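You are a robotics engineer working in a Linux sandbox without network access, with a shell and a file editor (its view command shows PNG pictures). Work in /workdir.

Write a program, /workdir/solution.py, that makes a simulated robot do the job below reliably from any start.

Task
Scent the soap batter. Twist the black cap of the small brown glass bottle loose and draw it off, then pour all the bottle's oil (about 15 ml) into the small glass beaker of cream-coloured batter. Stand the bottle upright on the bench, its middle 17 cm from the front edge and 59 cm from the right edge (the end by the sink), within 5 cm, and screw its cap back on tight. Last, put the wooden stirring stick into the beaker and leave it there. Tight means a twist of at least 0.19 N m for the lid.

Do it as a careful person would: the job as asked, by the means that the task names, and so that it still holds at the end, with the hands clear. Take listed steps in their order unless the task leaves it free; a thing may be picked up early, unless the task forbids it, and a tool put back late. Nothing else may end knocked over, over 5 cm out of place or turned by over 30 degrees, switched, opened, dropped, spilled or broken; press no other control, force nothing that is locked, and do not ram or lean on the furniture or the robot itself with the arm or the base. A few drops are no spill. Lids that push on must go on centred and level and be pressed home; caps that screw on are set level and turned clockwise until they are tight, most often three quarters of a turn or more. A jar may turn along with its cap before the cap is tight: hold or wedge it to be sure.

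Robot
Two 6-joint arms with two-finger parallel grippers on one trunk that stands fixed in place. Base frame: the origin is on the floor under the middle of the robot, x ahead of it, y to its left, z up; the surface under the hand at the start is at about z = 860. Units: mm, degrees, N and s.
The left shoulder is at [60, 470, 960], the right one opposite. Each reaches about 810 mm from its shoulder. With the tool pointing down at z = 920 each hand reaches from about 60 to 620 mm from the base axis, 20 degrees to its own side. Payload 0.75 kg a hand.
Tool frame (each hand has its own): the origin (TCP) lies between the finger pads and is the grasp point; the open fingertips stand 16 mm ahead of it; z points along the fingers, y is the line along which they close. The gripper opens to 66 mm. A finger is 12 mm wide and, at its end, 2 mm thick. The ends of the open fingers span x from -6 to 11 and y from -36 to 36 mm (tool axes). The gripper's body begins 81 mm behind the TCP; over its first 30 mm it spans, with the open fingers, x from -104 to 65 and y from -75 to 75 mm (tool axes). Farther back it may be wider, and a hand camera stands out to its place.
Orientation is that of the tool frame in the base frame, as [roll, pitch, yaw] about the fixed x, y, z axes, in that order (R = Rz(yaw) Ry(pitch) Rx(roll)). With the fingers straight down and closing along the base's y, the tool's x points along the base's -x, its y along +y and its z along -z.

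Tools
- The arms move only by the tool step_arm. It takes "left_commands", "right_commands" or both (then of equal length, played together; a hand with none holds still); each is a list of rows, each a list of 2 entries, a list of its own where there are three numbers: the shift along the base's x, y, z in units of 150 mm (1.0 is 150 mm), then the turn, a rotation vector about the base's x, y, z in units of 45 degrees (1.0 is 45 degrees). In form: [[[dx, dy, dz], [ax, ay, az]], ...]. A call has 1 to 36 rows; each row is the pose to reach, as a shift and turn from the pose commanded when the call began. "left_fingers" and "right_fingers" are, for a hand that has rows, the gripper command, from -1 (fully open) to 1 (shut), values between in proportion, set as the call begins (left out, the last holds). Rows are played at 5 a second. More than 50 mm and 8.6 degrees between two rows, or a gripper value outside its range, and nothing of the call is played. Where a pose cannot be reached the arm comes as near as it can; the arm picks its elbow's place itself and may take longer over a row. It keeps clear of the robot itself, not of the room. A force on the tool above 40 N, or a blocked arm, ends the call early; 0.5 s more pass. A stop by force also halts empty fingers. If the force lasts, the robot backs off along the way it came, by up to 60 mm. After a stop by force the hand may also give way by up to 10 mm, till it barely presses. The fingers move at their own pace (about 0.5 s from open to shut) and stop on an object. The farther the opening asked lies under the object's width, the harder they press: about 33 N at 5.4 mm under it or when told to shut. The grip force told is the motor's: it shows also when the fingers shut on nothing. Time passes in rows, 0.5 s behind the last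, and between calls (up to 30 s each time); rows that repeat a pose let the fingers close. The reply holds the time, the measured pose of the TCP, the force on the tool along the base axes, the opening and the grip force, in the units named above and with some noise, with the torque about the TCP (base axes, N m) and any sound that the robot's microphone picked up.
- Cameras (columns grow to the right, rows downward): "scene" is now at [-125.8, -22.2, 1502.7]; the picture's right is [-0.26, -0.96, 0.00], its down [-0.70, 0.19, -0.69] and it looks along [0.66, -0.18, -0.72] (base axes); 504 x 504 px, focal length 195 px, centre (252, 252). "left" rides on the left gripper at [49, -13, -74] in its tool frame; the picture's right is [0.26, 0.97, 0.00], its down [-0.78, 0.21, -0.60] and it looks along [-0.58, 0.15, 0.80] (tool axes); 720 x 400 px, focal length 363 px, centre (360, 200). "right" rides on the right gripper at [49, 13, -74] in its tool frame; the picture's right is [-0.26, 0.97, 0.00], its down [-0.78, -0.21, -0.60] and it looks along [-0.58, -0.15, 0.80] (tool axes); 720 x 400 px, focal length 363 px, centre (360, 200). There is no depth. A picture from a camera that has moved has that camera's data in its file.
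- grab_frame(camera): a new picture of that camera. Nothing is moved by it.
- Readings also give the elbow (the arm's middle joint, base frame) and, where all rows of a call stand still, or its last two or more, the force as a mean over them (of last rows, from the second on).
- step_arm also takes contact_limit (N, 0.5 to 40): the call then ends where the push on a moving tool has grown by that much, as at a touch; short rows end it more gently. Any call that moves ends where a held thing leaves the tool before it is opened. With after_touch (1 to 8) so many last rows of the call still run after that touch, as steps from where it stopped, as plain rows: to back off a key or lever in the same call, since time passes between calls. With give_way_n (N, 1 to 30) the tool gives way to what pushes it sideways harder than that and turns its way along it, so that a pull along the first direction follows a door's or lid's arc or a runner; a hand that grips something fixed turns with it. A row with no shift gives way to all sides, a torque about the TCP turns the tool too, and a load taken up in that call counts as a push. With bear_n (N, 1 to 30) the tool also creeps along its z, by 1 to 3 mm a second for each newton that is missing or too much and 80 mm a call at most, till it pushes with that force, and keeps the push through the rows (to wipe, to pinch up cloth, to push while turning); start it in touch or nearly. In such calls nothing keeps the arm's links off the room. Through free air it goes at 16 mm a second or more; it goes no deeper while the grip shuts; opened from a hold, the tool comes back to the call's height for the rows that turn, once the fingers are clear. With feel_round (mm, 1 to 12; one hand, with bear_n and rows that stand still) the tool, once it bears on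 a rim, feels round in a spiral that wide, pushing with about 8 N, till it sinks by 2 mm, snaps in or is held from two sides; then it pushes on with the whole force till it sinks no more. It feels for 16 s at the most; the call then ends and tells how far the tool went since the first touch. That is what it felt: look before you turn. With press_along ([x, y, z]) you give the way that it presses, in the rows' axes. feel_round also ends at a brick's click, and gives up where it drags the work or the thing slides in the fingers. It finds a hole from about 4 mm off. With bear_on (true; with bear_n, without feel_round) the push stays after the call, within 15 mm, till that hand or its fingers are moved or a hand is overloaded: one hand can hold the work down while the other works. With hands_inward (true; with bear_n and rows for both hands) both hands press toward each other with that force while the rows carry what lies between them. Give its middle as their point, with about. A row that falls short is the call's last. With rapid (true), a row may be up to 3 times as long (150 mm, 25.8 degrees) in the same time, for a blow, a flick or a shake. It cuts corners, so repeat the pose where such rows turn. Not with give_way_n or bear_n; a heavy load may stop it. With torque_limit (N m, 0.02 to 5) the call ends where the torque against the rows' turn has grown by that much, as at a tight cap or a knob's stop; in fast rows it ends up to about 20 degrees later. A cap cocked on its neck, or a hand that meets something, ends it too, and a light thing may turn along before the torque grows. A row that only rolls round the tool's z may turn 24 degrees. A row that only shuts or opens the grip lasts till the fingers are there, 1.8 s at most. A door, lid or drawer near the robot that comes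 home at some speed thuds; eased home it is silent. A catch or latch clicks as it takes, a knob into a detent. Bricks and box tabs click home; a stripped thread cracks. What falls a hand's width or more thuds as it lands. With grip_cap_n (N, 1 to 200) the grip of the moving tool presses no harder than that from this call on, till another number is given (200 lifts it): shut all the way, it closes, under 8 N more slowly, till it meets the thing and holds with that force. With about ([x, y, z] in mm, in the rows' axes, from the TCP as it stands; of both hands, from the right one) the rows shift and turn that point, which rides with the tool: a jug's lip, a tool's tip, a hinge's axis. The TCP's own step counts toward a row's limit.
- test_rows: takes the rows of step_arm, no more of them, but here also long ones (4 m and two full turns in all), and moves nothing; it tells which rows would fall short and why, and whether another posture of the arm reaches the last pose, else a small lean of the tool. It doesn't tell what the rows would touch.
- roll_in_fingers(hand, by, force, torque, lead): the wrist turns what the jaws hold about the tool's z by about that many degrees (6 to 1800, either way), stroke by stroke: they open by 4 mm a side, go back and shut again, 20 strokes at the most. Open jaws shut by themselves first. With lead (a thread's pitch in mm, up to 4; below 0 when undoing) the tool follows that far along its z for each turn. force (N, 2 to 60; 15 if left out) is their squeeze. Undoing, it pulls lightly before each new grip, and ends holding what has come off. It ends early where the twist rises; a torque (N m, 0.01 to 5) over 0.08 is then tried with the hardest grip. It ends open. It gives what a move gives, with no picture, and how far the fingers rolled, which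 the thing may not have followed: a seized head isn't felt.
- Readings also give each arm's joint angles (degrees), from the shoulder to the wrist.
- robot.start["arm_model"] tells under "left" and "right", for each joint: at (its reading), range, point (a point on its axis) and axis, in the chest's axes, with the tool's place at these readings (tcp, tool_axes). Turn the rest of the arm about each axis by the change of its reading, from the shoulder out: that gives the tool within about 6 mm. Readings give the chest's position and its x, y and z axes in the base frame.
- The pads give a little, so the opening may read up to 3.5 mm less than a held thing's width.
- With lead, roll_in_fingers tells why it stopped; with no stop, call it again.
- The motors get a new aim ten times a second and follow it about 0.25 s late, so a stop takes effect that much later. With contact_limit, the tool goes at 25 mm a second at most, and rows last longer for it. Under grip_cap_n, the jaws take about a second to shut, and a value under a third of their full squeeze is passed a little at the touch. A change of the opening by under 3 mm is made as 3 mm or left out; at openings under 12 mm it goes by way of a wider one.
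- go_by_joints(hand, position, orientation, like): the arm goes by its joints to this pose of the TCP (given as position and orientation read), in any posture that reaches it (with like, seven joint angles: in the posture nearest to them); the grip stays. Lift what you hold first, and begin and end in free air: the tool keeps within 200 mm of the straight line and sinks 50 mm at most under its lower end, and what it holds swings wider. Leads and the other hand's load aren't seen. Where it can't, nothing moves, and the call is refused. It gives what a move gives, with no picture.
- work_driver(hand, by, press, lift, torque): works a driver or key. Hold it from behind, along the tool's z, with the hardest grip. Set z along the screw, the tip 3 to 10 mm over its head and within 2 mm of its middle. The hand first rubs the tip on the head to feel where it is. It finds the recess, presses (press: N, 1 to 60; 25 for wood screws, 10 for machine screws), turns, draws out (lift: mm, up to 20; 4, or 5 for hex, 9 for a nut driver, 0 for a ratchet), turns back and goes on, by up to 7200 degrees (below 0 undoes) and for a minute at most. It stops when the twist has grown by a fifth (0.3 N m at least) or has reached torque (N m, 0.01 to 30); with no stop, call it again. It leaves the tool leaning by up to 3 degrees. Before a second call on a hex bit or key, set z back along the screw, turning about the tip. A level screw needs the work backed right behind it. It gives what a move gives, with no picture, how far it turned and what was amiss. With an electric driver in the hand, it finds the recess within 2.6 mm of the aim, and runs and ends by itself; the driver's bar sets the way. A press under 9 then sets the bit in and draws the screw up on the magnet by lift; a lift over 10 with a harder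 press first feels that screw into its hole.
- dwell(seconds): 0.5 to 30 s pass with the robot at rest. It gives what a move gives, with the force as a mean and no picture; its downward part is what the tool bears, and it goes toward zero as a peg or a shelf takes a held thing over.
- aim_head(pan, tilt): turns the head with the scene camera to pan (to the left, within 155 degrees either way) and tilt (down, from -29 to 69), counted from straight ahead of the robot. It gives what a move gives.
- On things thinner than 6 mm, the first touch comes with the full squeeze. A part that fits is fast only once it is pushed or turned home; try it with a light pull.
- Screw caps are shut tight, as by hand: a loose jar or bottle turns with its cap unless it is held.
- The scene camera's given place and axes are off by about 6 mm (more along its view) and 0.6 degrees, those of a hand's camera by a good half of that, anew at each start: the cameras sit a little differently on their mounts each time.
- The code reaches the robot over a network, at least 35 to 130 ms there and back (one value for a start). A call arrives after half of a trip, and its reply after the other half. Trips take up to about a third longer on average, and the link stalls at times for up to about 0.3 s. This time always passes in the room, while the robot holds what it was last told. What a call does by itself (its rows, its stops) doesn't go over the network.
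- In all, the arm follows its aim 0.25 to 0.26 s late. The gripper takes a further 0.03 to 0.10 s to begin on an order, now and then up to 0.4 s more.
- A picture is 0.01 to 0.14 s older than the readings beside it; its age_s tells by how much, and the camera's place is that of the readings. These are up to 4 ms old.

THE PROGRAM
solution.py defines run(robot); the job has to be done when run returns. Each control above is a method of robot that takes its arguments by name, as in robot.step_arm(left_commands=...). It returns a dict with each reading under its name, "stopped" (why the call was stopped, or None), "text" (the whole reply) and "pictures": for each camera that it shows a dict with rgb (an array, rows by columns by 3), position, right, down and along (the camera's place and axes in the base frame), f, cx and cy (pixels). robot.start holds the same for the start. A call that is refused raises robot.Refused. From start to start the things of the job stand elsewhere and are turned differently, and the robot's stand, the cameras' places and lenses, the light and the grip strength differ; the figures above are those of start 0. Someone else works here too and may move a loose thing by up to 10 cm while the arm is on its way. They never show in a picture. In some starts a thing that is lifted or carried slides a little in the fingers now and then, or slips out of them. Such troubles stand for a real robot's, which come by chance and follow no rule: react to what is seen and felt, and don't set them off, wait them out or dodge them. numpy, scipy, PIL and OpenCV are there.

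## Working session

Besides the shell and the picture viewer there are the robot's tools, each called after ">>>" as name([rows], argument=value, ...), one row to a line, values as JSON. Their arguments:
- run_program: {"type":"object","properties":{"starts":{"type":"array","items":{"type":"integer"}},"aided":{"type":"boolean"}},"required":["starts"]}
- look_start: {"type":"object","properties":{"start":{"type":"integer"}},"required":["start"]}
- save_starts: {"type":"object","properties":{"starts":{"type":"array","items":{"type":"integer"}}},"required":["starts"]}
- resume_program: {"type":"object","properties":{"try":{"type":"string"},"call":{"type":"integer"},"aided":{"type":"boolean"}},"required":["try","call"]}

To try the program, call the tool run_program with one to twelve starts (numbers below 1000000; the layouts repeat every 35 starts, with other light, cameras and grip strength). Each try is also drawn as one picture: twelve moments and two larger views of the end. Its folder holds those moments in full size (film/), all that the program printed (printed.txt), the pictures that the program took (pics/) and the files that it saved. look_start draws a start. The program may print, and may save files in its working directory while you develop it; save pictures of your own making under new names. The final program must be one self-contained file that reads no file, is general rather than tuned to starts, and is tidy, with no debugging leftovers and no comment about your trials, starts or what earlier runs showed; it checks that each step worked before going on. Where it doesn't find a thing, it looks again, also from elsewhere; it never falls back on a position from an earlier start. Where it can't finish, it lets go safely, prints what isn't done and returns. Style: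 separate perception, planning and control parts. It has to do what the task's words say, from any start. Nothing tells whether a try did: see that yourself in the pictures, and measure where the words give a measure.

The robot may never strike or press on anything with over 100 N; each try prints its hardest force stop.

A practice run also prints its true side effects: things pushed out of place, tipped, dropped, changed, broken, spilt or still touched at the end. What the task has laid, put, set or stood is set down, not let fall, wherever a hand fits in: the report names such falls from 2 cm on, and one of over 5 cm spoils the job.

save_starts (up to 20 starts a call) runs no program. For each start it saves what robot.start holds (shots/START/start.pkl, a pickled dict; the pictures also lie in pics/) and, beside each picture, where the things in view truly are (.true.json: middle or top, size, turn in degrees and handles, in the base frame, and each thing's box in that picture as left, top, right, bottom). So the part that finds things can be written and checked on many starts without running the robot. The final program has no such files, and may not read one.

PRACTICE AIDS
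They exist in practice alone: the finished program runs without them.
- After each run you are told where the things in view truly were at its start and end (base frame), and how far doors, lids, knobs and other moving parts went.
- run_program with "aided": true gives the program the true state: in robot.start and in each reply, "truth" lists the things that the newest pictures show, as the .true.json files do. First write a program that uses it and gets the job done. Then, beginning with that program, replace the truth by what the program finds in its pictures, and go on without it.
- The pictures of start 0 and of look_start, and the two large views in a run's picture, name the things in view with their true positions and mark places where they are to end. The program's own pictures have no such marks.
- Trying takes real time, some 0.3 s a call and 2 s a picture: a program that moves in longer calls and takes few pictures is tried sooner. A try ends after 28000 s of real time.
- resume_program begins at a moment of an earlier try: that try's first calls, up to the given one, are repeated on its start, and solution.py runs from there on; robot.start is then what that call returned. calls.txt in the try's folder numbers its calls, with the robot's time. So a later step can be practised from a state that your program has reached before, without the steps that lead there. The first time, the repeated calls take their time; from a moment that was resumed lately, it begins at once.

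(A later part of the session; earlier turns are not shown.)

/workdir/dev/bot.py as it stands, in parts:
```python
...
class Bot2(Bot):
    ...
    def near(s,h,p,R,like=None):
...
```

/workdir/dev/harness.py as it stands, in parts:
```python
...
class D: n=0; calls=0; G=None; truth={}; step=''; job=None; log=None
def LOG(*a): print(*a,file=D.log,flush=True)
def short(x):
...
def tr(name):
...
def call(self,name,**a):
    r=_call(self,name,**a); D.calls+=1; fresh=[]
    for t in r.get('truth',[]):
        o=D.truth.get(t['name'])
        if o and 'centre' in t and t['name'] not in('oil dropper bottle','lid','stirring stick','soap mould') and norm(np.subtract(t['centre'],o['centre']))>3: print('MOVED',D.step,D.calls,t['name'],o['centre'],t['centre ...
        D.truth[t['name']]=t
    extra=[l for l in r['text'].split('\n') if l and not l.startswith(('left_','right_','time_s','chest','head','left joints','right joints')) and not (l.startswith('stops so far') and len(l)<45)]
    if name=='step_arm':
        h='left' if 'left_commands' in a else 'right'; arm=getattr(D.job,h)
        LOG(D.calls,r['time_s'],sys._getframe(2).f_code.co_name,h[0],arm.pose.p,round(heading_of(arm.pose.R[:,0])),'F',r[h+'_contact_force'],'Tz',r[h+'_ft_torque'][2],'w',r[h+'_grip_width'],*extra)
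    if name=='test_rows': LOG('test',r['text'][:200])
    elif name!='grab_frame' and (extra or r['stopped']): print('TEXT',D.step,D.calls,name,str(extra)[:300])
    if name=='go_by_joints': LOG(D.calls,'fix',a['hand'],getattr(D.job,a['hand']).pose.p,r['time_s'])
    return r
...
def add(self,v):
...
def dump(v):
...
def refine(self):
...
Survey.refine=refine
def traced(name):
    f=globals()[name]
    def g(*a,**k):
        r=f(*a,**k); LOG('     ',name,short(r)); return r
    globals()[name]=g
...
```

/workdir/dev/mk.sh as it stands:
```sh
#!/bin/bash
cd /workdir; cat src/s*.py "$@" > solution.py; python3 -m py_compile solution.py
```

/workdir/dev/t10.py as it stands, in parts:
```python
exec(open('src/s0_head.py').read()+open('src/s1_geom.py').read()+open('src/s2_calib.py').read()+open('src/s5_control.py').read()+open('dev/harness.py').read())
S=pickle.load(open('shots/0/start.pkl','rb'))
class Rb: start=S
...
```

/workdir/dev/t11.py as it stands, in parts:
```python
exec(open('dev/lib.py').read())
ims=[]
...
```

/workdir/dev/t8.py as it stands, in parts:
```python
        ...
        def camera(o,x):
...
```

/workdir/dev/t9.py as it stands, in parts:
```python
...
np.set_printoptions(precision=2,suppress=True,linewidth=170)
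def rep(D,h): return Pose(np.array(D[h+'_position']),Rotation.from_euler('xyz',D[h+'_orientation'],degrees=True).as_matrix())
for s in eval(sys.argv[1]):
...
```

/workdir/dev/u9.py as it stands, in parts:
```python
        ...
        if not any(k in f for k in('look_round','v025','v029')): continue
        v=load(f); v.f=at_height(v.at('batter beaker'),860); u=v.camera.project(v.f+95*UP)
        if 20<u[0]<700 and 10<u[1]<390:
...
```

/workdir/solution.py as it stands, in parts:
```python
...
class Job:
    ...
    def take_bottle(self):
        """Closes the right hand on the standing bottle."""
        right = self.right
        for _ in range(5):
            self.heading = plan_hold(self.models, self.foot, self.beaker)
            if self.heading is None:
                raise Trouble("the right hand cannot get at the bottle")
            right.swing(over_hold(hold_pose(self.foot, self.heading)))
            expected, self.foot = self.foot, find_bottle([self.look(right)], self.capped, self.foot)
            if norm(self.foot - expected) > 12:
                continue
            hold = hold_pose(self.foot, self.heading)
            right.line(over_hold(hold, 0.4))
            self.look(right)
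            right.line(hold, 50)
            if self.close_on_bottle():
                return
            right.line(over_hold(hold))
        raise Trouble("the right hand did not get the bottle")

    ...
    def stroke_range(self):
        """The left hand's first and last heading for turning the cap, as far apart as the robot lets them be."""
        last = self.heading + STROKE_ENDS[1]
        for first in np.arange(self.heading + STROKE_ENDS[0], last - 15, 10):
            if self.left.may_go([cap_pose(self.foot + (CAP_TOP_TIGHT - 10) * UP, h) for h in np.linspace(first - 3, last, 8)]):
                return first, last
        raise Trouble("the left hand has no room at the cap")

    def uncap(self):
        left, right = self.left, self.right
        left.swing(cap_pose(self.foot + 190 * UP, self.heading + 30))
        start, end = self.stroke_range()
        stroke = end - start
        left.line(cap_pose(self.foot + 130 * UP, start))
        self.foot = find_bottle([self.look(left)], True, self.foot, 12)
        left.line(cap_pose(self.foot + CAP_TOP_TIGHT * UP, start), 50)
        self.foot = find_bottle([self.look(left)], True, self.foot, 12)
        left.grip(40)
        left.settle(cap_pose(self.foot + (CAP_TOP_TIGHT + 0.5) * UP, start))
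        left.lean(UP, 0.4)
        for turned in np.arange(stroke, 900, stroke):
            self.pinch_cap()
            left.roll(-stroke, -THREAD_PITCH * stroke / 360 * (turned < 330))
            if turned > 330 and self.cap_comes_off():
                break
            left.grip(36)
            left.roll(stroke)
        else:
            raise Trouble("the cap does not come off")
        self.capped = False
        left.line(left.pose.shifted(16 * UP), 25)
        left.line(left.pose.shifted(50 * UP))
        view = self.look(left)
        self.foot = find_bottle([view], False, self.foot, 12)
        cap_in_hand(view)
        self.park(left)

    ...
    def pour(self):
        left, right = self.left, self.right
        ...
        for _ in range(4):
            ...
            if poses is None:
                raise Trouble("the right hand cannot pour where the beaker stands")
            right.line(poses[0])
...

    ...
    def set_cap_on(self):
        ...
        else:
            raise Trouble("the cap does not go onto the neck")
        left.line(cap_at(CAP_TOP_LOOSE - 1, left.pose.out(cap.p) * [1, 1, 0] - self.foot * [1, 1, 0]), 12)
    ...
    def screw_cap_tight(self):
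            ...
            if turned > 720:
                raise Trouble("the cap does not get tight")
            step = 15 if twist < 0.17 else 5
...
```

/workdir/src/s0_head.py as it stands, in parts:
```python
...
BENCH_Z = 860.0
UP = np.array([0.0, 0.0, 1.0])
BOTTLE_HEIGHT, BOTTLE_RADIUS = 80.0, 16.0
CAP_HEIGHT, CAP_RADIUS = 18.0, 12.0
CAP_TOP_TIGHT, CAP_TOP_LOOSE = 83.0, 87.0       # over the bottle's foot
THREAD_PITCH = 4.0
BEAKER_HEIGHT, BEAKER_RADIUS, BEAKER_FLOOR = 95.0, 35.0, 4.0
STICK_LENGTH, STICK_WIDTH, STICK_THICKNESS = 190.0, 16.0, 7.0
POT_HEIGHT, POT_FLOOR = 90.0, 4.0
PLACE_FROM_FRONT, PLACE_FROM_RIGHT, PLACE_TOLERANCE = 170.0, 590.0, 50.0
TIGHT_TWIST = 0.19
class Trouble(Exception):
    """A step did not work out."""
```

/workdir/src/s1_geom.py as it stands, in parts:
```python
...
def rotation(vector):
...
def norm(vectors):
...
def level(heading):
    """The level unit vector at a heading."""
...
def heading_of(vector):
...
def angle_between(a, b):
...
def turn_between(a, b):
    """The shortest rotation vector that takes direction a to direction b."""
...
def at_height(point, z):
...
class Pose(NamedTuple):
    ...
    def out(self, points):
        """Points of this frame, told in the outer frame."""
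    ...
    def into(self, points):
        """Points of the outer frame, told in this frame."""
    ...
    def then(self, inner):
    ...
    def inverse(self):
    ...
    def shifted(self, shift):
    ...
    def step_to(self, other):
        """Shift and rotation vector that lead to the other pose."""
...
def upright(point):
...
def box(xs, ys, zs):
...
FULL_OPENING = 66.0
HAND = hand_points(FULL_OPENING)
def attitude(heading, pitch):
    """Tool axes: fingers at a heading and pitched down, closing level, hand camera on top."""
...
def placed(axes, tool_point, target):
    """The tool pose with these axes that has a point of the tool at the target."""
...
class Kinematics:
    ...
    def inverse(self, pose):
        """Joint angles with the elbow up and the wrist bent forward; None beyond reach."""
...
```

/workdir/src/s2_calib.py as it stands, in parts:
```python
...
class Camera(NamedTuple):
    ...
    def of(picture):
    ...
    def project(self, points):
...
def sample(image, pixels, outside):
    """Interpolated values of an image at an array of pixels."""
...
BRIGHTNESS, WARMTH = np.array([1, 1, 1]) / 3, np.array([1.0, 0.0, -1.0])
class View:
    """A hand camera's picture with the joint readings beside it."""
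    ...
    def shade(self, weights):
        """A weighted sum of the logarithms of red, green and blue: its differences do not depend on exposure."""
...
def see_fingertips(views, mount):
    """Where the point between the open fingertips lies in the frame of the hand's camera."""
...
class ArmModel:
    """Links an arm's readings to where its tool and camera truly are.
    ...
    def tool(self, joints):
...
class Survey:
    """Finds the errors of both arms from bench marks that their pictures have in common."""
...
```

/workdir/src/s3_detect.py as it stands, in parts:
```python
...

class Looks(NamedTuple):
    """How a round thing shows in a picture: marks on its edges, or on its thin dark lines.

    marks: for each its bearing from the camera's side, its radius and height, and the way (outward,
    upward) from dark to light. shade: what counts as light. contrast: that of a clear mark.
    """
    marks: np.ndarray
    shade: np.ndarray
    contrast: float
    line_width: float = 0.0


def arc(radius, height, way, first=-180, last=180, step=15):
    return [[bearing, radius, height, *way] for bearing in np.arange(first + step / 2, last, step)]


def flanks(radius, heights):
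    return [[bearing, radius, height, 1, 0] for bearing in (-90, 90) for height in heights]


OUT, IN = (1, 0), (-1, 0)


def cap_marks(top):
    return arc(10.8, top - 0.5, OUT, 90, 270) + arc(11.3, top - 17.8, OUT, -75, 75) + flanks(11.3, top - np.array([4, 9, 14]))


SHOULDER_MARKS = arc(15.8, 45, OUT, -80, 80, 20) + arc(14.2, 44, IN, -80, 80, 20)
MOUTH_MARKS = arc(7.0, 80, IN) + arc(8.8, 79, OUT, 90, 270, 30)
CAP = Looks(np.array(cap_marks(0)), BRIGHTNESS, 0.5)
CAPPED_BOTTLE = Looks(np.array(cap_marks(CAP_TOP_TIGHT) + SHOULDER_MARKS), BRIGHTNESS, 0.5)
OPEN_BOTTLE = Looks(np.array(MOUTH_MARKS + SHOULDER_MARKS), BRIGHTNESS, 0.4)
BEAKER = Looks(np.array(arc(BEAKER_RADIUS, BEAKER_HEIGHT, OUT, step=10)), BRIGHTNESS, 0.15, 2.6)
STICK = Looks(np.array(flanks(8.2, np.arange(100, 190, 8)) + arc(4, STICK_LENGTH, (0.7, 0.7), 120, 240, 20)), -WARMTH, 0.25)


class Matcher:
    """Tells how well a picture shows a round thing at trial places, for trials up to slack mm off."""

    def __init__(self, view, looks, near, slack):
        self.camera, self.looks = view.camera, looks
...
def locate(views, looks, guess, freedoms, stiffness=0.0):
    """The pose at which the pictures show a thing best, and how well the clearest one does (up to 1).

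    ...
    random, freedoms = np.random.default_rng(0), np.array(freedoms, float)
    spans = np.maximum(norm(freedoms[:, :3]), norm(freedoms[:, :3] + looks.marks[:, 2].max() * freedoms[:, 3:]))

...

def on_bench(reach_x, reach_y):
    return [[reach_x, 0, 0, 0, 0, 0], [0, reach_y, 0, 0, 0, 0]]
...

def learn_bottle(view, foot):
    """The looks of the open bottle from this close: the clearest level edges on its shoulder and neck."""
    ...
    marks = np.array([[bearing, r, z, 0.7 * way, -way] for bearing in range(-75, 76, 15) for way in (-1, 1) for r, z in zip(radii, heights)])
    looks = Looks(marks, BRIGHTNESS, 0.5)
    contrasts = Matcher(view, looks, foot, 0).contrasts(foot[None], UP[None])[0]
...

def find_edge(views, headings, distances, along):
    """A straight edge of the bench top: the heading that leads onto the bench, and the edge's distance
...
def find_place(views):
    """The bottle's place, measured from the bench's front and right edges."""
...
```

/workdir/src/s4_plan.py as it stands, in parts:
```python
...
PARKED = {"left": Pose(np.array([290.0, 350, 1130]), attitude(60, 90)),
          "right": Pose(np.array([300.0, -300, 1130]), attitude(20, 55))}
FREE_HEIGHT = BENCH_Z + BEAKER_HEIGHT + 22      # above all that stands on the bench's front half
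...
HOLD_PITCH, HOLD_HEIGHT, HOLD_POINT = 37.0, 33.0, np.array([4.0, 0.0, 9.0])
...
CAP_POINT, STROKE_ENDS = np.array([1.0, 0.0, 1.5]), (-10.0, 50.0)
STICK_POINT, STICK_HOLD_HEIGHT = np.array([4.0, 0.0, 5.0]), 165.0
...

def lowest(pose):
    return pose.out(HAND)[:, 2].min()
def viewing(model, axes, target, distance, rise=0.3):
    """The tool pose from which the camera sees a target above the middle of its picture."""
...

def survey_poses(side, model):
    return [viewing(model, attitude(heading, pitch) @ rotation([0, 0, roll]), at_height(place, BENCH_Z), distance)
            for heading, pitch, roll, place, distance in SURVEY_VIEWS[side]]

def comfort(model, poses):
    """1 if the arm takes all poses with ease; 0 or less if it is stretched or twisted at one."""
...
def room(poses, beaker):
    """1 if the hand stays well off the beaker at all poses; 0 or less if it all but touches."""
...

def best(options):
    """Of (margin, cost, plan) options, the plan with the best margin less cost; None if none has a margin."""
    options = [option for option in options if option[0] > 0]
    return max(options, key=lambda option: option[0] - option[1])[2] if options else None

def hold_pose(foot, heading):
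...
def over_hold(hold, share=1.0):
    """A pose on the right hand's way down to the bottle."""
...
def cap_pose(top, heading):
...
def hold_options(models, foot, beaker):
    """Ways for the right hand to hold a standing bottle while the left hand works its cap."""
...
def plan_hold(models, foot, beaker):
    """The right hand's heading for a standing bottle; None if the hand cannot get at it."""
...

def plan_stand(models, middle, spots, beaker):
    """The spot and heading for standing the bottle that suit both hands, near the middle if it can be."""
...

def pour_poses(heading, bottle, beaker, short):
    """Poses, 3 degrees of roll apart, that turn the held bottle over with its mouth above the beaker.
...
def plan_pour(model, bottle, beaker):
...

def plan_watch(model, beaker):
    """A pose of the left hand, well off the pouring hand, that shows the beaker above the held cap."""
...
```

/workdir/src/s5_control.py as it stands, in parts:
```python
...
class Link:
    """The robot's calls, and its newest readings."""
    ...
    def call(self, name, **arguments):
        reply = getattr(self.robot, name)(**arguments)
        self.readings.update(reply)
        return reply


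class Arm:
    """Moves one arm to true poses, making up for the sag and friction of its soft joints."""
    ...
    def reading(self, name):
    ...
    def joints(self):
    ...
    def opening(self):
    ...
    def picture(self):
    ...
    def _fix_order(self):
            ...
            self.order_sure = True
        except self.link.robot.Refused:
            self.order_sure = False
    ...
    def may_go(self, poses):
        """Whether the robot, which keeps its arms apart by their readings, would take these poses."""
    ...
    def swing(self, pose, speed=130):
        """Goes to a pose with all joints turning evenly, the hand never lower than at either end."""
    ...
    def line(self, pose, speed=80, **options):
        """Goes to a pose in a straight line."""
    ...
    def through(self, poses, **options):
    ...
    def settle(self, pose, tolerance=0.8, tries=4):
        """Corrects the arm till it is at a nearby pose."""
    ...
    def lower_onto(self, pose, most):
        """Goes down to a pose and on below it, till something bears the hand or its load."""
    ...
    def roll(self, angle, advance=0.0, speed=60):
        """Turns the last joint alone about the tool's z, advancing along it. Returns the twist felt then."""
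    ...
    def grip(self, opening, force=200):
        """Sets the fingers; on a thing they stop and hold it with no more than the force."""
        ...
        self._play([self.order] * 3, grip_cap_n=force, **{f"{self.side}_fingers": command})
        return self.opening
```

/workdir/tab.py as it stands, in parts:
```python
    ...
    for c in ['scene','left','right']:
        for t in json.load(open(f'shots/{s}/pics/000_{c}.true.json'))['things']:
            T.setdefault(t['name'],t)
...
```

View /workdir/v/a.png

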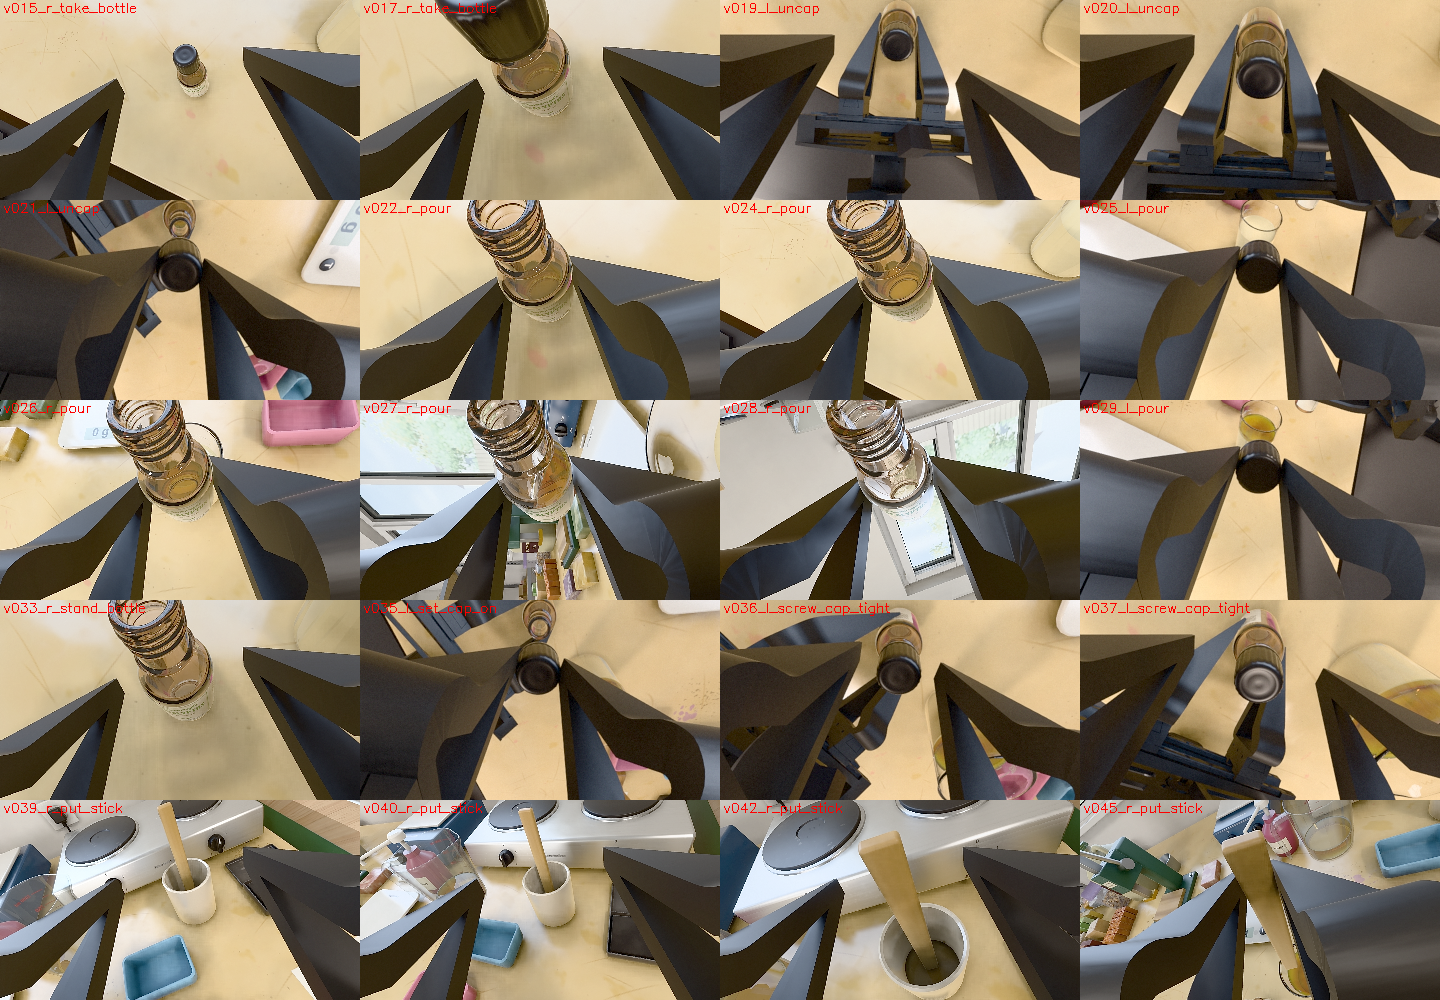

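```bash
cd /workdir && mkdir -p old && cp -r src old/src_stub && python3 - <<'EOF'
import re
p='src/s3_detect.py'; s=open(p).read()
a=s.index('class Looks'); b=s.index('class Matcher')
s=s[:a]+'''class Looks(NamedTuple):
    """How a round thing shows in a picture: marks on its edges, or on its thin dark lines.

    marks: for each its bearing from the camera's side, its radius, its height over the foot, and the
    way (outward, upward) from dark to light. shade: what counts as light. contrast: that of a clear
    mark. least: the match from which the thing counts as seen.
    """
    marks: np.ndarray
    height: float
    shade: np.ndarray
    contrast: float
    least: float
    line_width: float = 0.0


def arc(radius, height, way, first=-180, last=180, step=15):
    return [[bearing, radius, height, *way] for bearing in np.arange(first + step / 2, last, step)]


def flanks(radius, heights):
    return [[bearing, radius, height, 1, 0] for bearing in (-90, 90) for height in heights]


OUT, IN = (1, 0), (-1, 0)


def cap_looks(top, further_marks=()):
    marks = arc(10.8, top - 0.5, OUT, 90, 270) + arc(11.3, top - 17.8, OUT, -75, 75) + flanks(11.3, top - np.array([4, 9, 14]))
    return Looks(np.array([*marks, *further_marks]), top, BRIGHTNESS, 0.5, 0.42)


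def stick_looks(half_width):
    marks = flanks(half_width, np.arange(100, STICK_LENGTH, 8)) + arc(4, STICK_LENGTH, (0.7, 0.7), 120, 240, 20)
    return Looks(np.array(marks), STICK_LENGTH, -WARMTH, 0.25, 0.45)


SHOULDER_MARKS = arc(15.8, 45, OUT, -80, 80, 20) + arc(14.2, 44, IN, -80, 80, 20)
MOUTH_MARKS = arc(7.0, 80, IN) + arc(8.8, 79, OUT, 90, 270, 30)
CAP = cap_looks(CAP_HEIGHT)
SHUT_BOTTLE, LOOSELY_CAPPED_BOTTLE = cap_looks(CAP_TOP_TIGHT, SHOULDER_MARKS), cap_looks(CAP_TOP_LOOSE, SHOULDER_MARKS)
OPEN_BOTTLE = Looks(np.array(MOUTH_MARKS + SHOULDER_MARKS), BOTTLE_HEIGHT, BRIGHTNESS, 0.4, 0.3)
BEAKER = Looks(np.array(arc(BEAKER_RADIUS, BEAKER_HEIGHT, OUT, step=10)), BEAKER_HEIGHT, BRIGHTNESS, 0.15, 0.27, 2.6)
STICKS = [stick_looks(half_width) for half_width in (8.2, 6.2, 4.2)]


'''+s[b:]
s=s.replace("norm(freedoms[:, :3] + looks.marks[:, 2].max() * freedoms[:, 3:])","norm(freedoms[:, :3] + looks.height * freedoms[:, 3:])")
a=s.index('def on_bench'); b=s.index('def learn_bottle')
s=s[:a]+'''def find_standing(views, guises, guess, reach, lean=0.0):
    """The pose of a thing on the bench, and which of its looks it has; None if it is not seen.

    It may be up to reach mm from the guess, and lean up to so many degrees more.
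    """
    flat, middle = np.eye(3)[:2], 0.7 * guises[0].height
    freedoms = [[*(reach * way), 0, 0, 0] for way in flat]
    freedoms += [np.radians(lean) * np.r_[-middle * way, way] for way in flat if lean]
    found = [(*locate(views, looks, guess, freedoms), looks) for looks in guises]
    pose, match, looks = max(found, key=lambda entry: entry[1])
    return (pose, looks) if match > looks.least else None


def find_in_hand(view, looks, last, slide=10.0, swing=12.0):
    """A held thing's pose in the tool frame: the last one, unless the picture shows that it has
    slid between the pads (by some mm) or swung there (by some degrees)."""
    guess = view.tool.then(last)
    x, y, z = view.tool.R.T
    lean = np.radians(swing) * np.cross(y, guess.R[:, 2])
    pivot = (view.tool.out([4, 0, 8]) - guess.p) @ guess.R[:, 2]
    freedoms = np.array([[*(slide * x), 0, 0, 0], [*(1.5 * y), 0, 0, 0], [*(slide * z), 0, 0, 0], [*(-pivot * lean), *lean]])
    _, unmoved = locate([view], looks, guess, freedoms * np.array([[0.07], [0.5], [0.07], [0.07]]))
    pose, match = locate([view], looks, guess, freedoms, 0.1)
    return view.tool.inverse().then(pose) if match > max(unmoved + 0.1, looks.least) else last


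'''+s[b:]
s=s.replace("looks = Looks(marks, BRIGHTNESS, 0.5)","looks = Looks(marks, BOTTLE_HEIGHT, BRIGHTNESS, 0.5, 0.42)")
s=re.sub(r"    print\(lengths.*\n","",s)
s=s.replace('''def find_edge(''','''def disc(radius):
    """Level points that cover a disc."""
    points = box(*2 * [np.linspace(-radius, radius, 11)], [0])
    return points[norm(points) <= radius]


def is_bare(views, spot):
    """Whether some picture shows nothing but bench top round a spot."""
    points = (spot + disc(45))[None]
    return any(sample(view.bare.astype(np.uint8), view.camera.project(points), 0).mean() > 0.9 for view in views)


def batter_tint(view, beaker):
    """How yellow the beaker's content shows."""
    points = np.array([beaker + height * UP + disc(15) for height in (45, 55, 65)])
    return np.median(sample(view.shade(WARMTH), view.camera.project(points), 0), axis=1).max()


def find_edge(''')
open(p,'w').write(s)

p='src/s4_plan.py'; s=open(p).read()
s=s.replace('''"right": Pose(np.array([300.0, -300, 1130]), attitude(20, 55))}''','''"right": Pose(np.array([350.0, -260, 1090]), attitude(15, 45))}''')
s=s.replace('''def comfort(model''','''def lookouts(model, target, pitch=35, distance=300):
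    """Poses that show a target from one side after another."""
    straight = heading_of(target - model.kinematics.shoulder)
    poses = [viewing(model, attitude(straight + turn, pitch), target, distance) for turn in (-30, 5, 30, -50, -15)]
    return [pose for pose in poses if comfort(model, [pose]) > 0]


def comfort(model''')
s=s.replace('''def best(options)''','''def apart(pose, others):
    """1 if a hand at a pose stays well off the other hand at all of its poses; 0 or less if it comes near."""
    points = np.concatenate([other.out(HAND) for other in others])
    return min((norm(pose.out(HAND)[:, None] - points).min() - 50) / 30, 1.0)


def levelled(axes, load, foot):
    """The tool pose, with nearly these axes, that has a held thing upright with its foot at a point."""
    return placed(rotation(turn_between(axes @ load.R[:, 2], UP)) @ axes, load.p, foot)


def best(options)''')
s=s.replace('''    return max(options, key=lambda option: option[0] - option[1])[2] if options else None''','''    return max(options, key=lambda option: option[0] - option[1])[2] if options else None''')
a=s.index('def plan_stand'); b=s.index('def pour_poses')
s=s[:a]+'''def around(middle, radii, headings=range(0, 360, 45)):
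    return [middle + radius * level(heading) for radius in radii for heading in (headings if radius else [0])]


def plan_stand(models, place, beaker):
    """The spot and heading for standing the bottle that suit both hands, as near the place as can be."""
    return best((margin, cost + norm(spot - place) / 80, (spot, heading))
                for spot in around(place, (0, 12, 24, 34)) for margin, cost, heading in hold_options(models, spot, beaker))


def plan_from_above(model, top, beaker, other_hand):
    """The left hand's heading for taking or leaving something by the cap, and that heading's margin."""
    options = []
    for heading in range(-20, 100, 20):
        way = [cap_pose(top + height * UP, heading) for height in (0, 120)]
        margin = min(comfort(model, way), room(way, beaker), *(apart(pose, [other_hand]) for pose in way))
        options.append((margin, abs(heading - 20) / 300, (heading, margin)))
    return best(options)


def plan_cap_spot(model, spots, place, beaker, other_hand):
    """A spot and heading for putting the cap aside, out of the way of the bottle's place."""
    plans = [(spot, plan_from_above(model, spot + CAP_HEIGHT * UP, beaker, other_hand)) for spot in spots]
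    return best((min(plan[1], (norm(spot - place) - 130) / 40), norm(spot - place) / 1000, (spot, plan[0]))
                for spot, plan in plans if plan)


'''+s[b:]
a=s.index('def plan_watch')
s=s[:a]+'''def plan_watch(model, beaker, other_hand):
    """A pose from which the left camera sees the beaker while the right hand takes its poses."""
    target = at_height(beaker, BENCH_Z + 80)
    options = [(abs(heading + 90) / 100 + distance / 400, viewing(model, attitude(heading, 30), target, distance))
               for heading in range(-110, -50, 5) for distance in (330, 380)]
    return best((min(comfort(model, [pose]), apart(pose, other_hand)), cost, pose) for cost, pose in options)


def before_stick(grasp):
    return grasp.shifted(25 * UP - 70 * level(heading_of(grasp.R[:, 2])))


def out_of_pot(grasp, stick):
    return grasp.shifted((POT_HEIGHT + 30) * stick.R[:, 2])


def plan_stick_grasp(model, stick):
    """A grasp of the stick's upper end from which it can be drawn out of its pot."""
    options, lean = [], rotation(turn_between(UP, stick.R[:, 2]))
    for heading in range(-20, 45, 5):
        for pitch in range(0, 40, 5):
            grasp = placed(lean @ attitude(heading, pitch), STICK_POINT, stick.out(STICK_HOLD_HEIGHT * UP))
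            margin = min(comfort(model, [before_stick(grasp), grasp, out_of_pot(grasp, stick)]), (lowest(grasp) - BENCH_Z - 60) / 20)
            options.append((margin, abs(heading) / 60 + abs(pitch - 20) / 150, grasp))
    return best(options)


def plan_stick_drop(model, stick, beaker, bottle):
    """Poses with the held stick over the beaker, and on its floor, leaning almost to its rim."""
    options = []
    for heading in range(-20, 55, 5):
        for side in (-90, -135, 180):
            towards = level(heading + side)
            axes = attitude(heading, 20)
            axes = rotation(turn_between(axes @ stick.R[:, 2], UP + 0.28 * towards)) @ axes
            down = placed(axes, stick.p, at_height(beaker, BENCH_Z + BEAKER_FLOOR + 3) - 5 * towards)
            poses = [down.shifted((BEAKER_HEIGHT + 25) * UP), down]
            margin = min(comfort(model, poses), (lowest(down) - BENCH_Z - 42) / 20, room([down], bottle))
            options.append((margin, abs(heading - 10) / 150, poses))
    return best(options)


'''
s=s.replace('''def lowest(pose)''','''# Where on the bench the search for the stick goes on, one place after another.
STICK_SEARCH = [(700, -250), (650, -50), (520, -380), (480, -150)]


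def lowest(pose)''').replace('340)]}\n\n\n# Where','340)]}\n# Where')
open(p,'w').write(s)

p='src/s5_control.py'; s=open(p).read()
s=s.replace('''        reply = getattr(self.robot, name)(**arguments)
''','''        try:
            reply = getattr(self.robot, name)(**arguments)
        except self.robot.Refused as refusal:
            raise Trouble(f"{name} was refused: {refusal}") from refusal
''').replace("except self.link.robot.Refused:","except Trouble:")
s=s.replace('''        return self.opening''','''        return self.opening

    def rise(self):
        """Goes straight up till the hand is over all that stands about."""
        if lowest(self.pose) < FREE_HEIGHT - 5:
            self.line(self.pose.shifted((FREE_HEIGHT - lowest(self.pose)) * UP))

    def park(self):
        self.rise()
        self.swing(PARKED[self.side])

''') if s.count('        return self.opening')==1 else None
open(p,'w').write(s)
EOF
cat > src/s6_job.py <<'EOF'

# ======================================================================== looking for things

NEAR, FAR = 14.0, 140.0     # how far from where it was last seen a thing is expected, and searched for


class Thing:
    """What is known of a thing: how it looks now, and where it was last seen."""

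    def __init__(self, name, guises):
        self.name, self.guises = name, guises
        self.looks, self.pose, self.missing = guises[0], None, True

    @property
    def foot(self):
        return self.pose.p

    def note(self, found):
        """Takes over what a search has found, and tells whether it found anything."""
        self.missing = found is None
        if found:
            self.pose, self.looks = found
        return not self.missing


class Scout:
    """Moves the hand cameras to where they see, and keeps track of the things."""

    def __init__(self, arms):
        self.survey = Survey({arm.side: arm.model for arm in arms})

    def look(self, arm):
        return self.survey.add(arm.picture())

    def tour(self, arm, shift):
        """Pictures the bench from many poses, for the arm's errors and for what stands there."""
        views = []
        for pose in survey_poses(arm.side, arm.model, shift):
            arm.swing(pose)
            views.append(self.look(arm))
        arm.model.fingertips = see_fingertips(views, arm.model.nominal_mount)
        return views

    def confirm(self, arm, thing):
        """Makes sure, from where the hand is, that a thing is about where it was. Returns the picture."""
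        view = self.look(arm)
        if not thing.note(find_standing([view], [thing.looks], thing.pose, NEAR)):
            raise Trouble(f"the {thing.name} is not where it was")
        return view

    def search(self, arm, thing):
        """Looks for a thing from one side after another, where it was and all round."""
        views = []
        arm.rise()
        for pose in lookouts(arm.model, thing.foot + thing.looks.height / 2 * UP):
            arm.swing(pose)
            views.append(self.look(arm))
            if len(views) > 1 and thing.note(find_standing(views, thing.guises, thing.pose, FAR)):
                thing.note(find_standing(views, thing.guises, thing.pose, NEAR))
                return
        raise Trouble(f"the {thing.name} is not to be seen")

    def search_stick(self, arm, stick):
        """Looks for the stick where it was last seen, then over the bench, place by place."""
        places = [at_height(place, BENCH_Z + POT_FLOOR) for place in STICK_SEARCH]
        for place in ([stick.foot] if stick.pose else []) + places:
            views = []
            for pose in lookouts(arm.model, place + 120 * UP, 15, 280)[:2]:
                arm.swing(pose)
                views.append(self.look(arm))
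            if views and (stick.note(find_standing(views, stick.guises, upright(place), FAR))
                          or stick.note(find_standing(views, stick.guises, upright(place), 60, lean=30))):
                if stick.note(find_standing(views, stick.guises, stick.pose, NEAR, lean=5)):
                    return
        raise Trouble("the stick is not to be seen")


# ======================================================================== the job

ATTEMPTS = 5
BOTTLE_GRIP, CAP_GRIP, STICK_GRIP = (27.5, 33.5), (20.0, 25.0), (3.0, 19.0)     # openings that tell a good hold


class Load(NamedTuple):
    """A held thing, its looks and pose in the tool frame, and the tool's pose where it was taken."""
    thing: Thing
    looks: Looks
    pose: Pose
    taken_at: Pose


def needed(plan, what):
    if plan is None:
        raise Trouble(f"there is no way to {what}")
    return plan


class Job:
    """The steps of the job. Each first brings about what it needs, so that it can be tried again."""

    def __init__(self, robot):
        self.link = Link(robot)
        self.left, self.right = Arm(self.link, "left"), Arm(self.link, "right")
        self.models = {"left": self.left.model, "right": self.right.model}
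        self.scout = Scout([self.left, self.right])
        self.bottle = Thing("bottle", [SHUT_BOTTLE, LOOSELY_CAPPED_BOTTLE, OPEN_BOTTLE])
        self.cap, self.beaker, self.stick = Thing("cap", [CAP]), Thing("beaker", [BEAKER]), Thing("stick", STICKS)
        self.loads = {self.left: None, self.right: None}
        self.tours = 0
        self.place = None           # where the bottle is to end
        self.heading = None         # of the right hand at the bottle
        self.plain_tint = None      # of the batter without the oil
        self.screwed = 0.0          # how far the cap has been turned since it was set on

    def steps(self):
        return {"find the things": self.look_round,
                "take the cap off": self.open_bottle,
                "pour the oil into the beaker": self.pour,
                "stand the bottle at its place": self.stand_bottle,
                "screw the cap on tight": self.shut_bottle,
                "put the stick into the beaker": self.put_stick,
                "leave the bottle at its place": self.check_bottle}

    # ---------------------------------------------------------------- handling in general

    def pinch(self, arm, thing, openings):
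        if not openings[0] < arm.grip(0) < openings[1]:
            thing.missing = True
            raise Trouble(f"the {arm.side} fingers missed the {thing.name}")

    def take(self, arm, thing, pose, looks=None):
        """Notes that a hand holds a thing, which the fingers have drawn to their middle."""
        held = arm.pose.inverse().then(pose)
        middle = held.out(held.into(np.zeros(3)) * UP)
        self.loads[arm] = Load(thing, looks or thing.looks, held.shifted([0, -middle[1], 0]), arm.pose)

    def holds(self, arm, thing):
        return self.loads[arm] is not None and self.loads[arm].thing is thing

    def see_load(self, arm):
        """Where the held thing now sits in the hand."""
        load = self.loads[arm]
        self.loads[arm] = load._replace(pose=find_in_hand(self.scout.look(arm), load.looks, load.pose))
        return self.loads[arm].pose

    def set_down(self, arm, axes, spot):
        """Stands the held thing upright on the bench, coming from just above it, and lets go."""
        stand = levelled(axes, self.see_load(arm), spot)
        stand = stand.shifted(max(BENCH_Z + 2 - lowest(stand), 0) * UP)
        arm.line(stand.shifted(5 * UP), 30)
        arm.settle(stand.shifted(5 * UP), 1.5, 2)
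        if not arm.lower_onto(stand, 16):
            raise Trouble(f"the {self.loads[arm].thing.name} does not meet the bench")
        self.release(arm)

    def release(self, arm):
        """Opens the fingers, gently at first, from a thing that stands."""
        load, self.loads[arm] = self.loads[arm], None
        load.thing.pose = upright(at_height(arm.pose.out(load.pose.p), BENCH_Z))
        arm.grip(arm.opening + 10)
        arm.grip(FULL_OPENING)

    def withdraw(self, arm):
        """Takes an empty hand away from the things."""
        arm.grip(FULL_OPENING)
        if arm is self.right and lowest(arm.pose) < FREE_HEIGHT:
            arm.line(over_hold(arm.pose))
        elif arm.pose.p[2] < FREE_HEIGHT + 20:
            arm.line(Pose(at_height(arm.pose.p, FREE_HEIGHT + 35), arm.pose.R))
        arm.park()

    def regroup(self):
        """After a trouble: notes what has slipped, and brings the hands to where a step can begin."""
        for arm, load in self.loads.items():
            if load and arm.grip(0) < STICK_GRIP[0]:
                load.thing.pose = upright(at_height(arm.pose.out(load.pose.p), load.thing.foot[2]))
                load.thing.missing, self.loads[arm] = True, None
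                self.bottle.missing |= load.thing is self.cap
        if self.holds(self.left, self.cap):
            self.put_cap_aside()
        elif self.loads[self.left]:
            self.put_back(self.left)
        else:
            self.withdraw(self.left)
        load = self.loads[self.right]
        if load and self.right.pose.out(load.pose.p)[2] > BENCH_Z + 8:
            self.lift_clear(self.right)
            self.right.line(PARKED["right"])
        else:
            if load:
                self.release(self.right)
            self.withdraw(self.right)

    def lift_clear(self, arm):
        """Raises the hand till it and its load are over all that stands about."""
        foot = arm.pose.out(self.loads[arm].pose.p)
        lack = FREE_HEIGHT - min(foot[2], lowest(arm.pose))
        if lack > 8:
            arm.line(arm.pose.shifted(lack * UP))

    def put_back(self, arm):
        """Stands a held thing where it was taken."""
        load = self.loads[arm]
        self.lift_clear(arm)
        arm.line(load.taken_at.shifted(120 * UP))
        arm.line(load.taken_at.shifted(8 * UP), 50)
        arm.lower_onto(load.taken_at, 10)
        self.release(arm)
        self.withdraw(arm)

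    def let_go(self):
        """Leaves the hands empty and clear."""
        self.regroup()
        if self.loads[self.right]:
            self.put_back(self.right)

    # ---------------------------------------------------------------- finding the things

    def look_round(self):
        scout, shift = self.scout, self.tours * 15 * level(120 * self.tours)
        if not self.tours:
            for arm in (self.left, self.right):
                scout.survey.add(View(arm.side, self.link.readings["pictures"][arm.side], arm.joints))
        self.tours += 1
        self.right.park()
        views = scout.tour(self.left, shift)
        self.left.park()
        views += scout.tour(self.right, shift)
        scout.survey.refine()
        self.place = find_place(scout.survey.views)
        if self.place is None:
            raise Trouble("the bench's edges are not to be seen")
        for thing in (self.bottle, self.beaker):
            thing.pose = find_anywhere(views, thing.looks)
        scout.search(self.right, self.beaker)
        self.bottle.note(find_standing(views, [SHUT_BOTTLE], self.bottle.pose, NEAR))

    # ---------------------------------------------------------------- the right hand and the bottle

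    def hold_bottle(self):
        """Closes the right hand on the standing bottle."""
        right, bottle = self.right, self.bottle
        if self.holds(right, bottle):
            return
        if bottle.missing:
            self.scout.search(right, bottle)
        if plan_hold(self.models, bottle.foot, self.beaker.foot) is None and bottle.looks is SHUT_BOTTLE:
            self.bring_bottle()
        self.heading = needed(plan_hold(self.models, bottle.foot, self.beaker.foot), "get at the bottle")
        right.swing(over_hold(hold_pose(bottle.foot, self.heading)))
        self.scout.confirm(right, bottle)
        right.line(over_hold(hold_pose(bottle.foot, self.heading), 0.4))
        self.scout.confirm(right, bottle)
        right.line(hold_pose(bottle.foot, self.heading), 50)
        self.close_on_bottle()

    def close_on_bottle(self):
        right, bottle = self.right, self.bottle
        self.scout.look(right)
        right.settle(hold_pose(bottle.foot, self.heading), 1.5)
        self.pinch(right, bottle, BOTTLE_GRIP)
        right.lean(-UP, 0.8)
        self.take(right, bottle, bottle.pose)

    def lift_bottle(self):
        """Takes the open bottle up, having learnt how it looks in the hand."""
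        right, bottle = self.right, self.bottle
        self.hold_bottle()
        if right.pose.out(self.loads[right].pose.p)[2] < BENCH_Z + 8:
            self.take(right, bottle, bottle.pose)
            view, load = self.scout.look(right), self.loads[right]
            self.loads[right] = load._replace(looks=learn_bottle(view, view.tool.out(load.pose.p)))
            right.line(right.pose.shifted(10 * UP), 25)
            right.line(over_hold(right.pose))

    def pour(self):
        left, right, beaker = self.left, self.right, self.beaker

        def plan():
            return needed(plan_pour(right.model, self.see_load(right), beaker.foot), "pour where the beaker stands")

        if beaker.missing:
            self.scout.search(left, beaker)
            left.park()
        self.lift_bottle()
        poses = plan()
        right.line(poses[0])
        left.swing(needed(plan_watch(left.model, beaker.foot, poses[::5]), "watch the beaker"))
        view = self.scout.confirm(left, beaker)
        self.plain_tint = self.plain_tint or batter_tint(view, beaker.foot)
        poses = plan()
        right.line(poses[0])
        try:
            right.through(poses[1:17])
            self.scout.look(left)
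            right.through(poses[17:])
            self.link.call("dwell", seconds=5)
            self.scout.look(left)
        finally:
            reached = np.argmin([norm(right.pose.step_to(pose)[1]) for pose in poses])
            right.through(poses[reached::-2] + poses[:1])
        if batter_tint(self.scout.look(left), beaker.foot) < self.plain_tint + 0.15:
            raise Trouble("no oil shows on the batter")
        left.park()

    def stand_bottle(self):
        right = self.right
        self.lift_bottle()
        spot, self.heading = needed(plan_stand(self.models, self.place, self.beaker.foot), "stand the bottle at its place")
        axes = attitude(self.heading, HOLD_PITCH)
        right.line(over_hold(levelled(axes, self.see_load(right), spot), 1.1))
        right.line(over_hold(levelled(axes, self.see_load(right), spot), 0.25))
        self.set_down(right, axes, spot)
        self.close_on_bottle()

    # ---------------------------------------------------------------- the left hand and the cap

    def reach_cap(self, thing, heading):
        """Brings the open left hand down round the cap, which is the top of the thing."""
        left, top = self.left, thing.looks.height * UP
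        for height in (48, 0):
            left.line(cap_pose(thing.foot + top + height * UP, heading), 60)
            self.scout.confirm(left, thing)
        left.grip(40)
        left.settle(cap_pose(thing.foot + top, heading))

    def take_by_cap(self, thing):
        """Lifts a standing thing with the left hand."""
        left, top = self.left, thing.foot + thing.looks.height * UP
        heading, _ = needed(plan_from_above(left.model, top, self.beaker.foot, self.right.pose), f"get at the {thing.name}")
        left.swing(cap_pose(top + 120 * UP, heading))
        self.scout.confirm(left, thing)
        self.reach_cap(thing, heading)
        self.pinch(left, thing, CAP_GRIP)
        self.take(left, thing, thing.pose)
        left.line(left.pose.shifted(10 * UP), 25)
        self.lift_clear(left)

    def leave_by_cap(self, spot, heading):
        """Stands what the left hand holds on a spot."""
        left, thing, axes = self.left, self.loads[self.left].thing, attitude(heading, 90)
        self.lift_clear(left)
        left.swing(levelled(axes, self.loads[left].pose, at_height(spot, FREE_HEIGHT)))
        left.line(levelled(axes, self.loads[left].pose, spot + 30 * UP))
        self.set_down(left, axes, spot)
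        self.scout.confirm(left, thing)
        self.withdraw(left)

    def bring_bottle(self):
        """Carries the shut bottle to its place with the left hand."""
        self.right.park()
        spot, _ = needed(plan_stand(self.models, self.place, self.beaker.foot), "stand the bottle at its place")
        heading, _ = needed(plan_from_above(self.left.model, spot + CAP_TOP_TIGHT * UP, self.beaker.foot, self.right.pose),
                            "stand the bottle at its place")
        self.take_by_cap(self.bottle)
        self.leave_by_cap(spot, heading)

    def put_cap_aside(self):
        spots = around(self.bottle.foot, (110, 140, 170, 200), range(45, 136, 15))
        spots = [spot for spot in spots if is_bare(self.scout.survey.views, spot)]
        plan = plan_cap_spot(self.left.model, spots, self.place, self.beaker.foot, self.right.pose)
        self.leave_by_cap(*needed(plan, "put the cap aside"))

    def stroke_range(self):
        """The left hand's first and last heading for turning the cap, as far apart as the robot lets them be."""
        top, last = self.bottle.foot + (CAP_TOP_TIGHT - 10) * UP, self.heading + STROKE_ENDS[1]
        for first in np.arange(self.heading + STROKE_ENDS[0], last - 15, 10):
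            if self.left.may_go([cap_pose(top, heading) for heading in np.linspace(first - 3, last, 8)]):
                return first, last
        raise Trouble("the left hand has no room at the cap")

    def go_over_bottle(self):
        self.left.swing(cap_pose(self.bottle.foot + 195 * UP, self.heading + 40))
        return self.stroke_range()

    def open_bottle(self):
        self.hold_bottle()
        if self.bottle.looks is not OPEN_BOTTLE:
            first, last = self.go_over_bottle()
            self.reach_cap(self.bottle, first)
            self.unscrew_cap(first, last)
            self.put_cap_aside()

    def unscrew_cap(self, first, last):
        """Turns the cap loose stroke by stroke, and draws it off."""
        left, bottle, stroke = self.left, self.bottle, last - first
        top = bottle.looks.height
        for turned in np.arange(stroke, 900, stroke):
            left.settle(cap_pose(bottle.foot + top * UP, first), 2.0, 2)
            self.pinch(left, bottle, CAP_GRIP)
            rise = min(THREAD_PITCH * stroke / 360, CAP_TOP_LOOSE - top)
            left.roll(-stroke, -rise)
            top += rise
            self.cap.pose = upright(bottle.foot)
            seat, bottle_z = left.pose, self.right.pose.p[2]
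            if turned > 330:
                self.take(left, self.cap, upright(bottle.foot + (top - CAP_HEIGHT) * UP))
                left.line(seat.shifted(7 * UP), 20)
                if (left.pose.p[2] - seat.p[2]) - (self.right.pose.p[2] - bottle_z) > 4.5:
                    break
                self.loads[left] = None
                left.line(seat, 20)
            left.grip(36)
            left.roll(stroke)
        else:
            raise Trouble("the cap does not come off")
        bottle.looks = OPEN_BOTTLE
        left.line(left.pose.shifted(16 * UP), 25)
        left.line(left.pose.shifted(50 * UP))
        self.scout.confirm(left, bottle)

    def shut_bottle(self):
        left, right, bottle = self.left, self.right, self.bottle
        self.hold_bottle()
        if bottle.looks is OPEN_BOTTLE:
            if self.cap.missing:
                self.scout.search(left, self.cap)
            self.take_by_cap(self.cap)
            first, last = self.go_over_bottle()
            self.set_cap_on(last)
        else:
            first, last = self.go_over_bottle()
            self.reach_cap(bottle, last)
        self.screw_cap_tight(first, last)
        if self.screwed < 140:
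            left.grip(36)
            self.unscrew_cap(first, last)
            raise Trouble("the cap was cocked on the neck")
        bottle.looks = SHUT_BOTTLE
        left.grip(FULL_OPENING)
        self.scout.confirm(left, bottle)
        self.withdraw(left)
        right.lower_onto(right.pose, 4)
        self.release(right)
        right.line(over_hold(right.pose))
        self.scout.confirm(right, bottle)
        right.park()

    def set_cap_on(self, heading):
        """Feels the held cap onto the bottle's neck, and lets it settle there."""
        left, bottle, axes = self.left, self.bottle, attitude(heading, 90)
        cap = self.see_load(left)
        left.line(levelled(axes, cap, bottle.foot + 140 * UP))
        self.scout.confirm(left, bottle)
        for mouth in around(bottle.foot + BOTTLE_HEIGHT * UP, (0, 1.8, 3.6)):
            over = levelled(axes, cap, mouth + 4 * UP)
            left.line(over, 40)
            left.settle(over, 0.5)
            left.line(over.shifted(-10 * UP), 15)
            if left.pose.out(cap.p)[2] < mouth[2] - 3.5:
                break
        else:
            raise Trouble("the cap does not go onto the neck")
        left.line(levelled(axes, cap, at_height(left.pose.out(cap.p), BENCH_Z + CAP_TOP_LOOSE - CAP_HEIGHT - 1)), 12)
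        self.loads[left], self.screwed = None, 0.0
        self.cap.missing, bottle.looks = True, LOOSELY_CAPPED_BOTTLE
        left.grip(40)
        self.scout.confirm(left, bottle)
        left.settle(cap_pose(bottle.foot + (CAP_TOP_LOOSE - 0.5) * UP, heading))

    def screw_cap_tight(self, first, last):
        """Turns the cap, in ever smaller steps, till the twist is well over what counts as tight."""
        left = self.left
        left.lean(-UP, 0.7)
        self.pinch(left, self.bottle, CAP_GRIP)
        done = twist = firm = 0
        while twist < 1.85 * TIGHT_TWIST and firm < 4:
            if self.screwed > 720:
                self.screwed = 0.0
                raise Trouble("the cap does not get tight")
            step = 15 if twist < 0.9 * TIGHT_TWIST else 5
            if done + step > last - first + 3:
                left.grip(36)
                left.roll(-done)
                self.pinch(left, self.bottle, CAP_GRIP)
                done = 0
            twist = left.roll(step, THREAD_PITCH * step / 360)
            self.screwed, done, firm = self.screwed + step, done + step, firm + (twist > 1.4 * TIGHT_TWIST)

    def check_bottle(self):
        """Looks that the bottle still stands at its place, and brings it back if not."""
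        self.scout.search(self.left, self.bottle)
        if norm(self.bottle.foot - self.place) > 0.85 * PLACE_TOLERANCE:
            self.bring_bottle()
        self.left.park()

    # ---------------------------------------------------------------- the stick

    def take_stick(self):
        """Draws the stick out of its pot with the right hand."""
        right, stick = self.right, self.stick
        self.scout.search_stick(right, stick)
        grasp = needed(plan_stick_grasp(right.model, stick.pose), "get at the stick")
        right.swing(before_stick(grasp))
        self.scout.confirm(right, stick)
        grasp = needed(plan_stick_grasp(right.model, stick.pose), "get at the stick")
        right.line(grasp, 50)
        right.settle(grasp, 1.5)
        self.pinch(right, stick, STICK_GRIP)
        self.take(right, stick, stick.pose)
        right.line(out_of_pot(right.pose, stick.pose))

    def put_stick(self):
        left, right, beaker = self.left, self.right, self.beaker

        def plan():
            return needed(plan_stick_drop(right.model, self.see_load(right), beaker.foot, self.bottle.foot), "reach into the beaker")

        if beaker.missing:
            self.scout.search(left, beaker)
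            left.park()
        if not self.holds(right, self.stick):
            self.take_stick()
        over, down = plan()
        right.line(right.pose.shifted([min(over.p[0] - right.pose.p[0], 0), 0, 0]))
        right.line(over)
        left.swing(needed(plan_watch(left.model, beaker.foot, [over, down]), "watch the beaker"))
        self.scout.confirm(left, beaker)
        over, down = plan()
        right.line(over)
        right.line(down.shifted(20 * UP), 50)
        right.line(down.shifted(-2 * UP), 15)
        let_in = right.pose.then(self.loads[right].pose)
        self.release(right)
        right.line(right.pose.shifted(70 * UP))
        views = [self.scout.look(right), self.scout.look(left)]
        if not self.stick.note(find_standing(views, STICKS, let_in, 45, lean=25)) or not stands_in(self.stick.pose, beaker.foot):
            raise Trouble("the stick is not seen in the beaker")
        left.park()
        right.park()


def attempt(job, step):
    """Tries a step, and again after a trouble. Tells whether it has worked."""
    for count in range(ATTEMPTS):
        try:
            if count:
                job.regroup()
            step()
            return True
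        except Trouble as trouble:
            print(f"Trouble: {trouble}.")
    return False


def run(robot):
    job = Job(robot)
    steps = job.steps()
    for name in list(steps):
        if not attempt(job, steps[name]):
            attempt(job, job.let_go)
            print("Not done:", "; ".join(steps) + ".")
            return
        del steps[name]
    print("The job is done.")
EOF
python3 - <<'EOF'
p='/workdir/src/s3_detect.py'; s=open(p).read()
s=s.replace('''def find_in_hand(''','''def find_anywhere(views, looks):
    """The likeliest pose of a thing that stands somewhere on the bench in front of the robot."""
    return locate(views, looks, upright([470, 0, BENCH_Z]), [[270, 0, 0, 0, 0, 0], [0, 400, 0, 0, 0, 0]])[0]


def stands_in(stick, beaker):
    """Whether the stick passes through the beaker's opening."""
    axis = stick.R[:, 2]
    at_rim = stick.p + axis * (BENCH_Z + BEAKER_HEIGHT - stick.p[2]) / axis[2]
    return norm((at_rim - beaker)[:2]) < BEAKER_RADIUS + 8


def find_in_hand(''')
open(p,'w').write(s)
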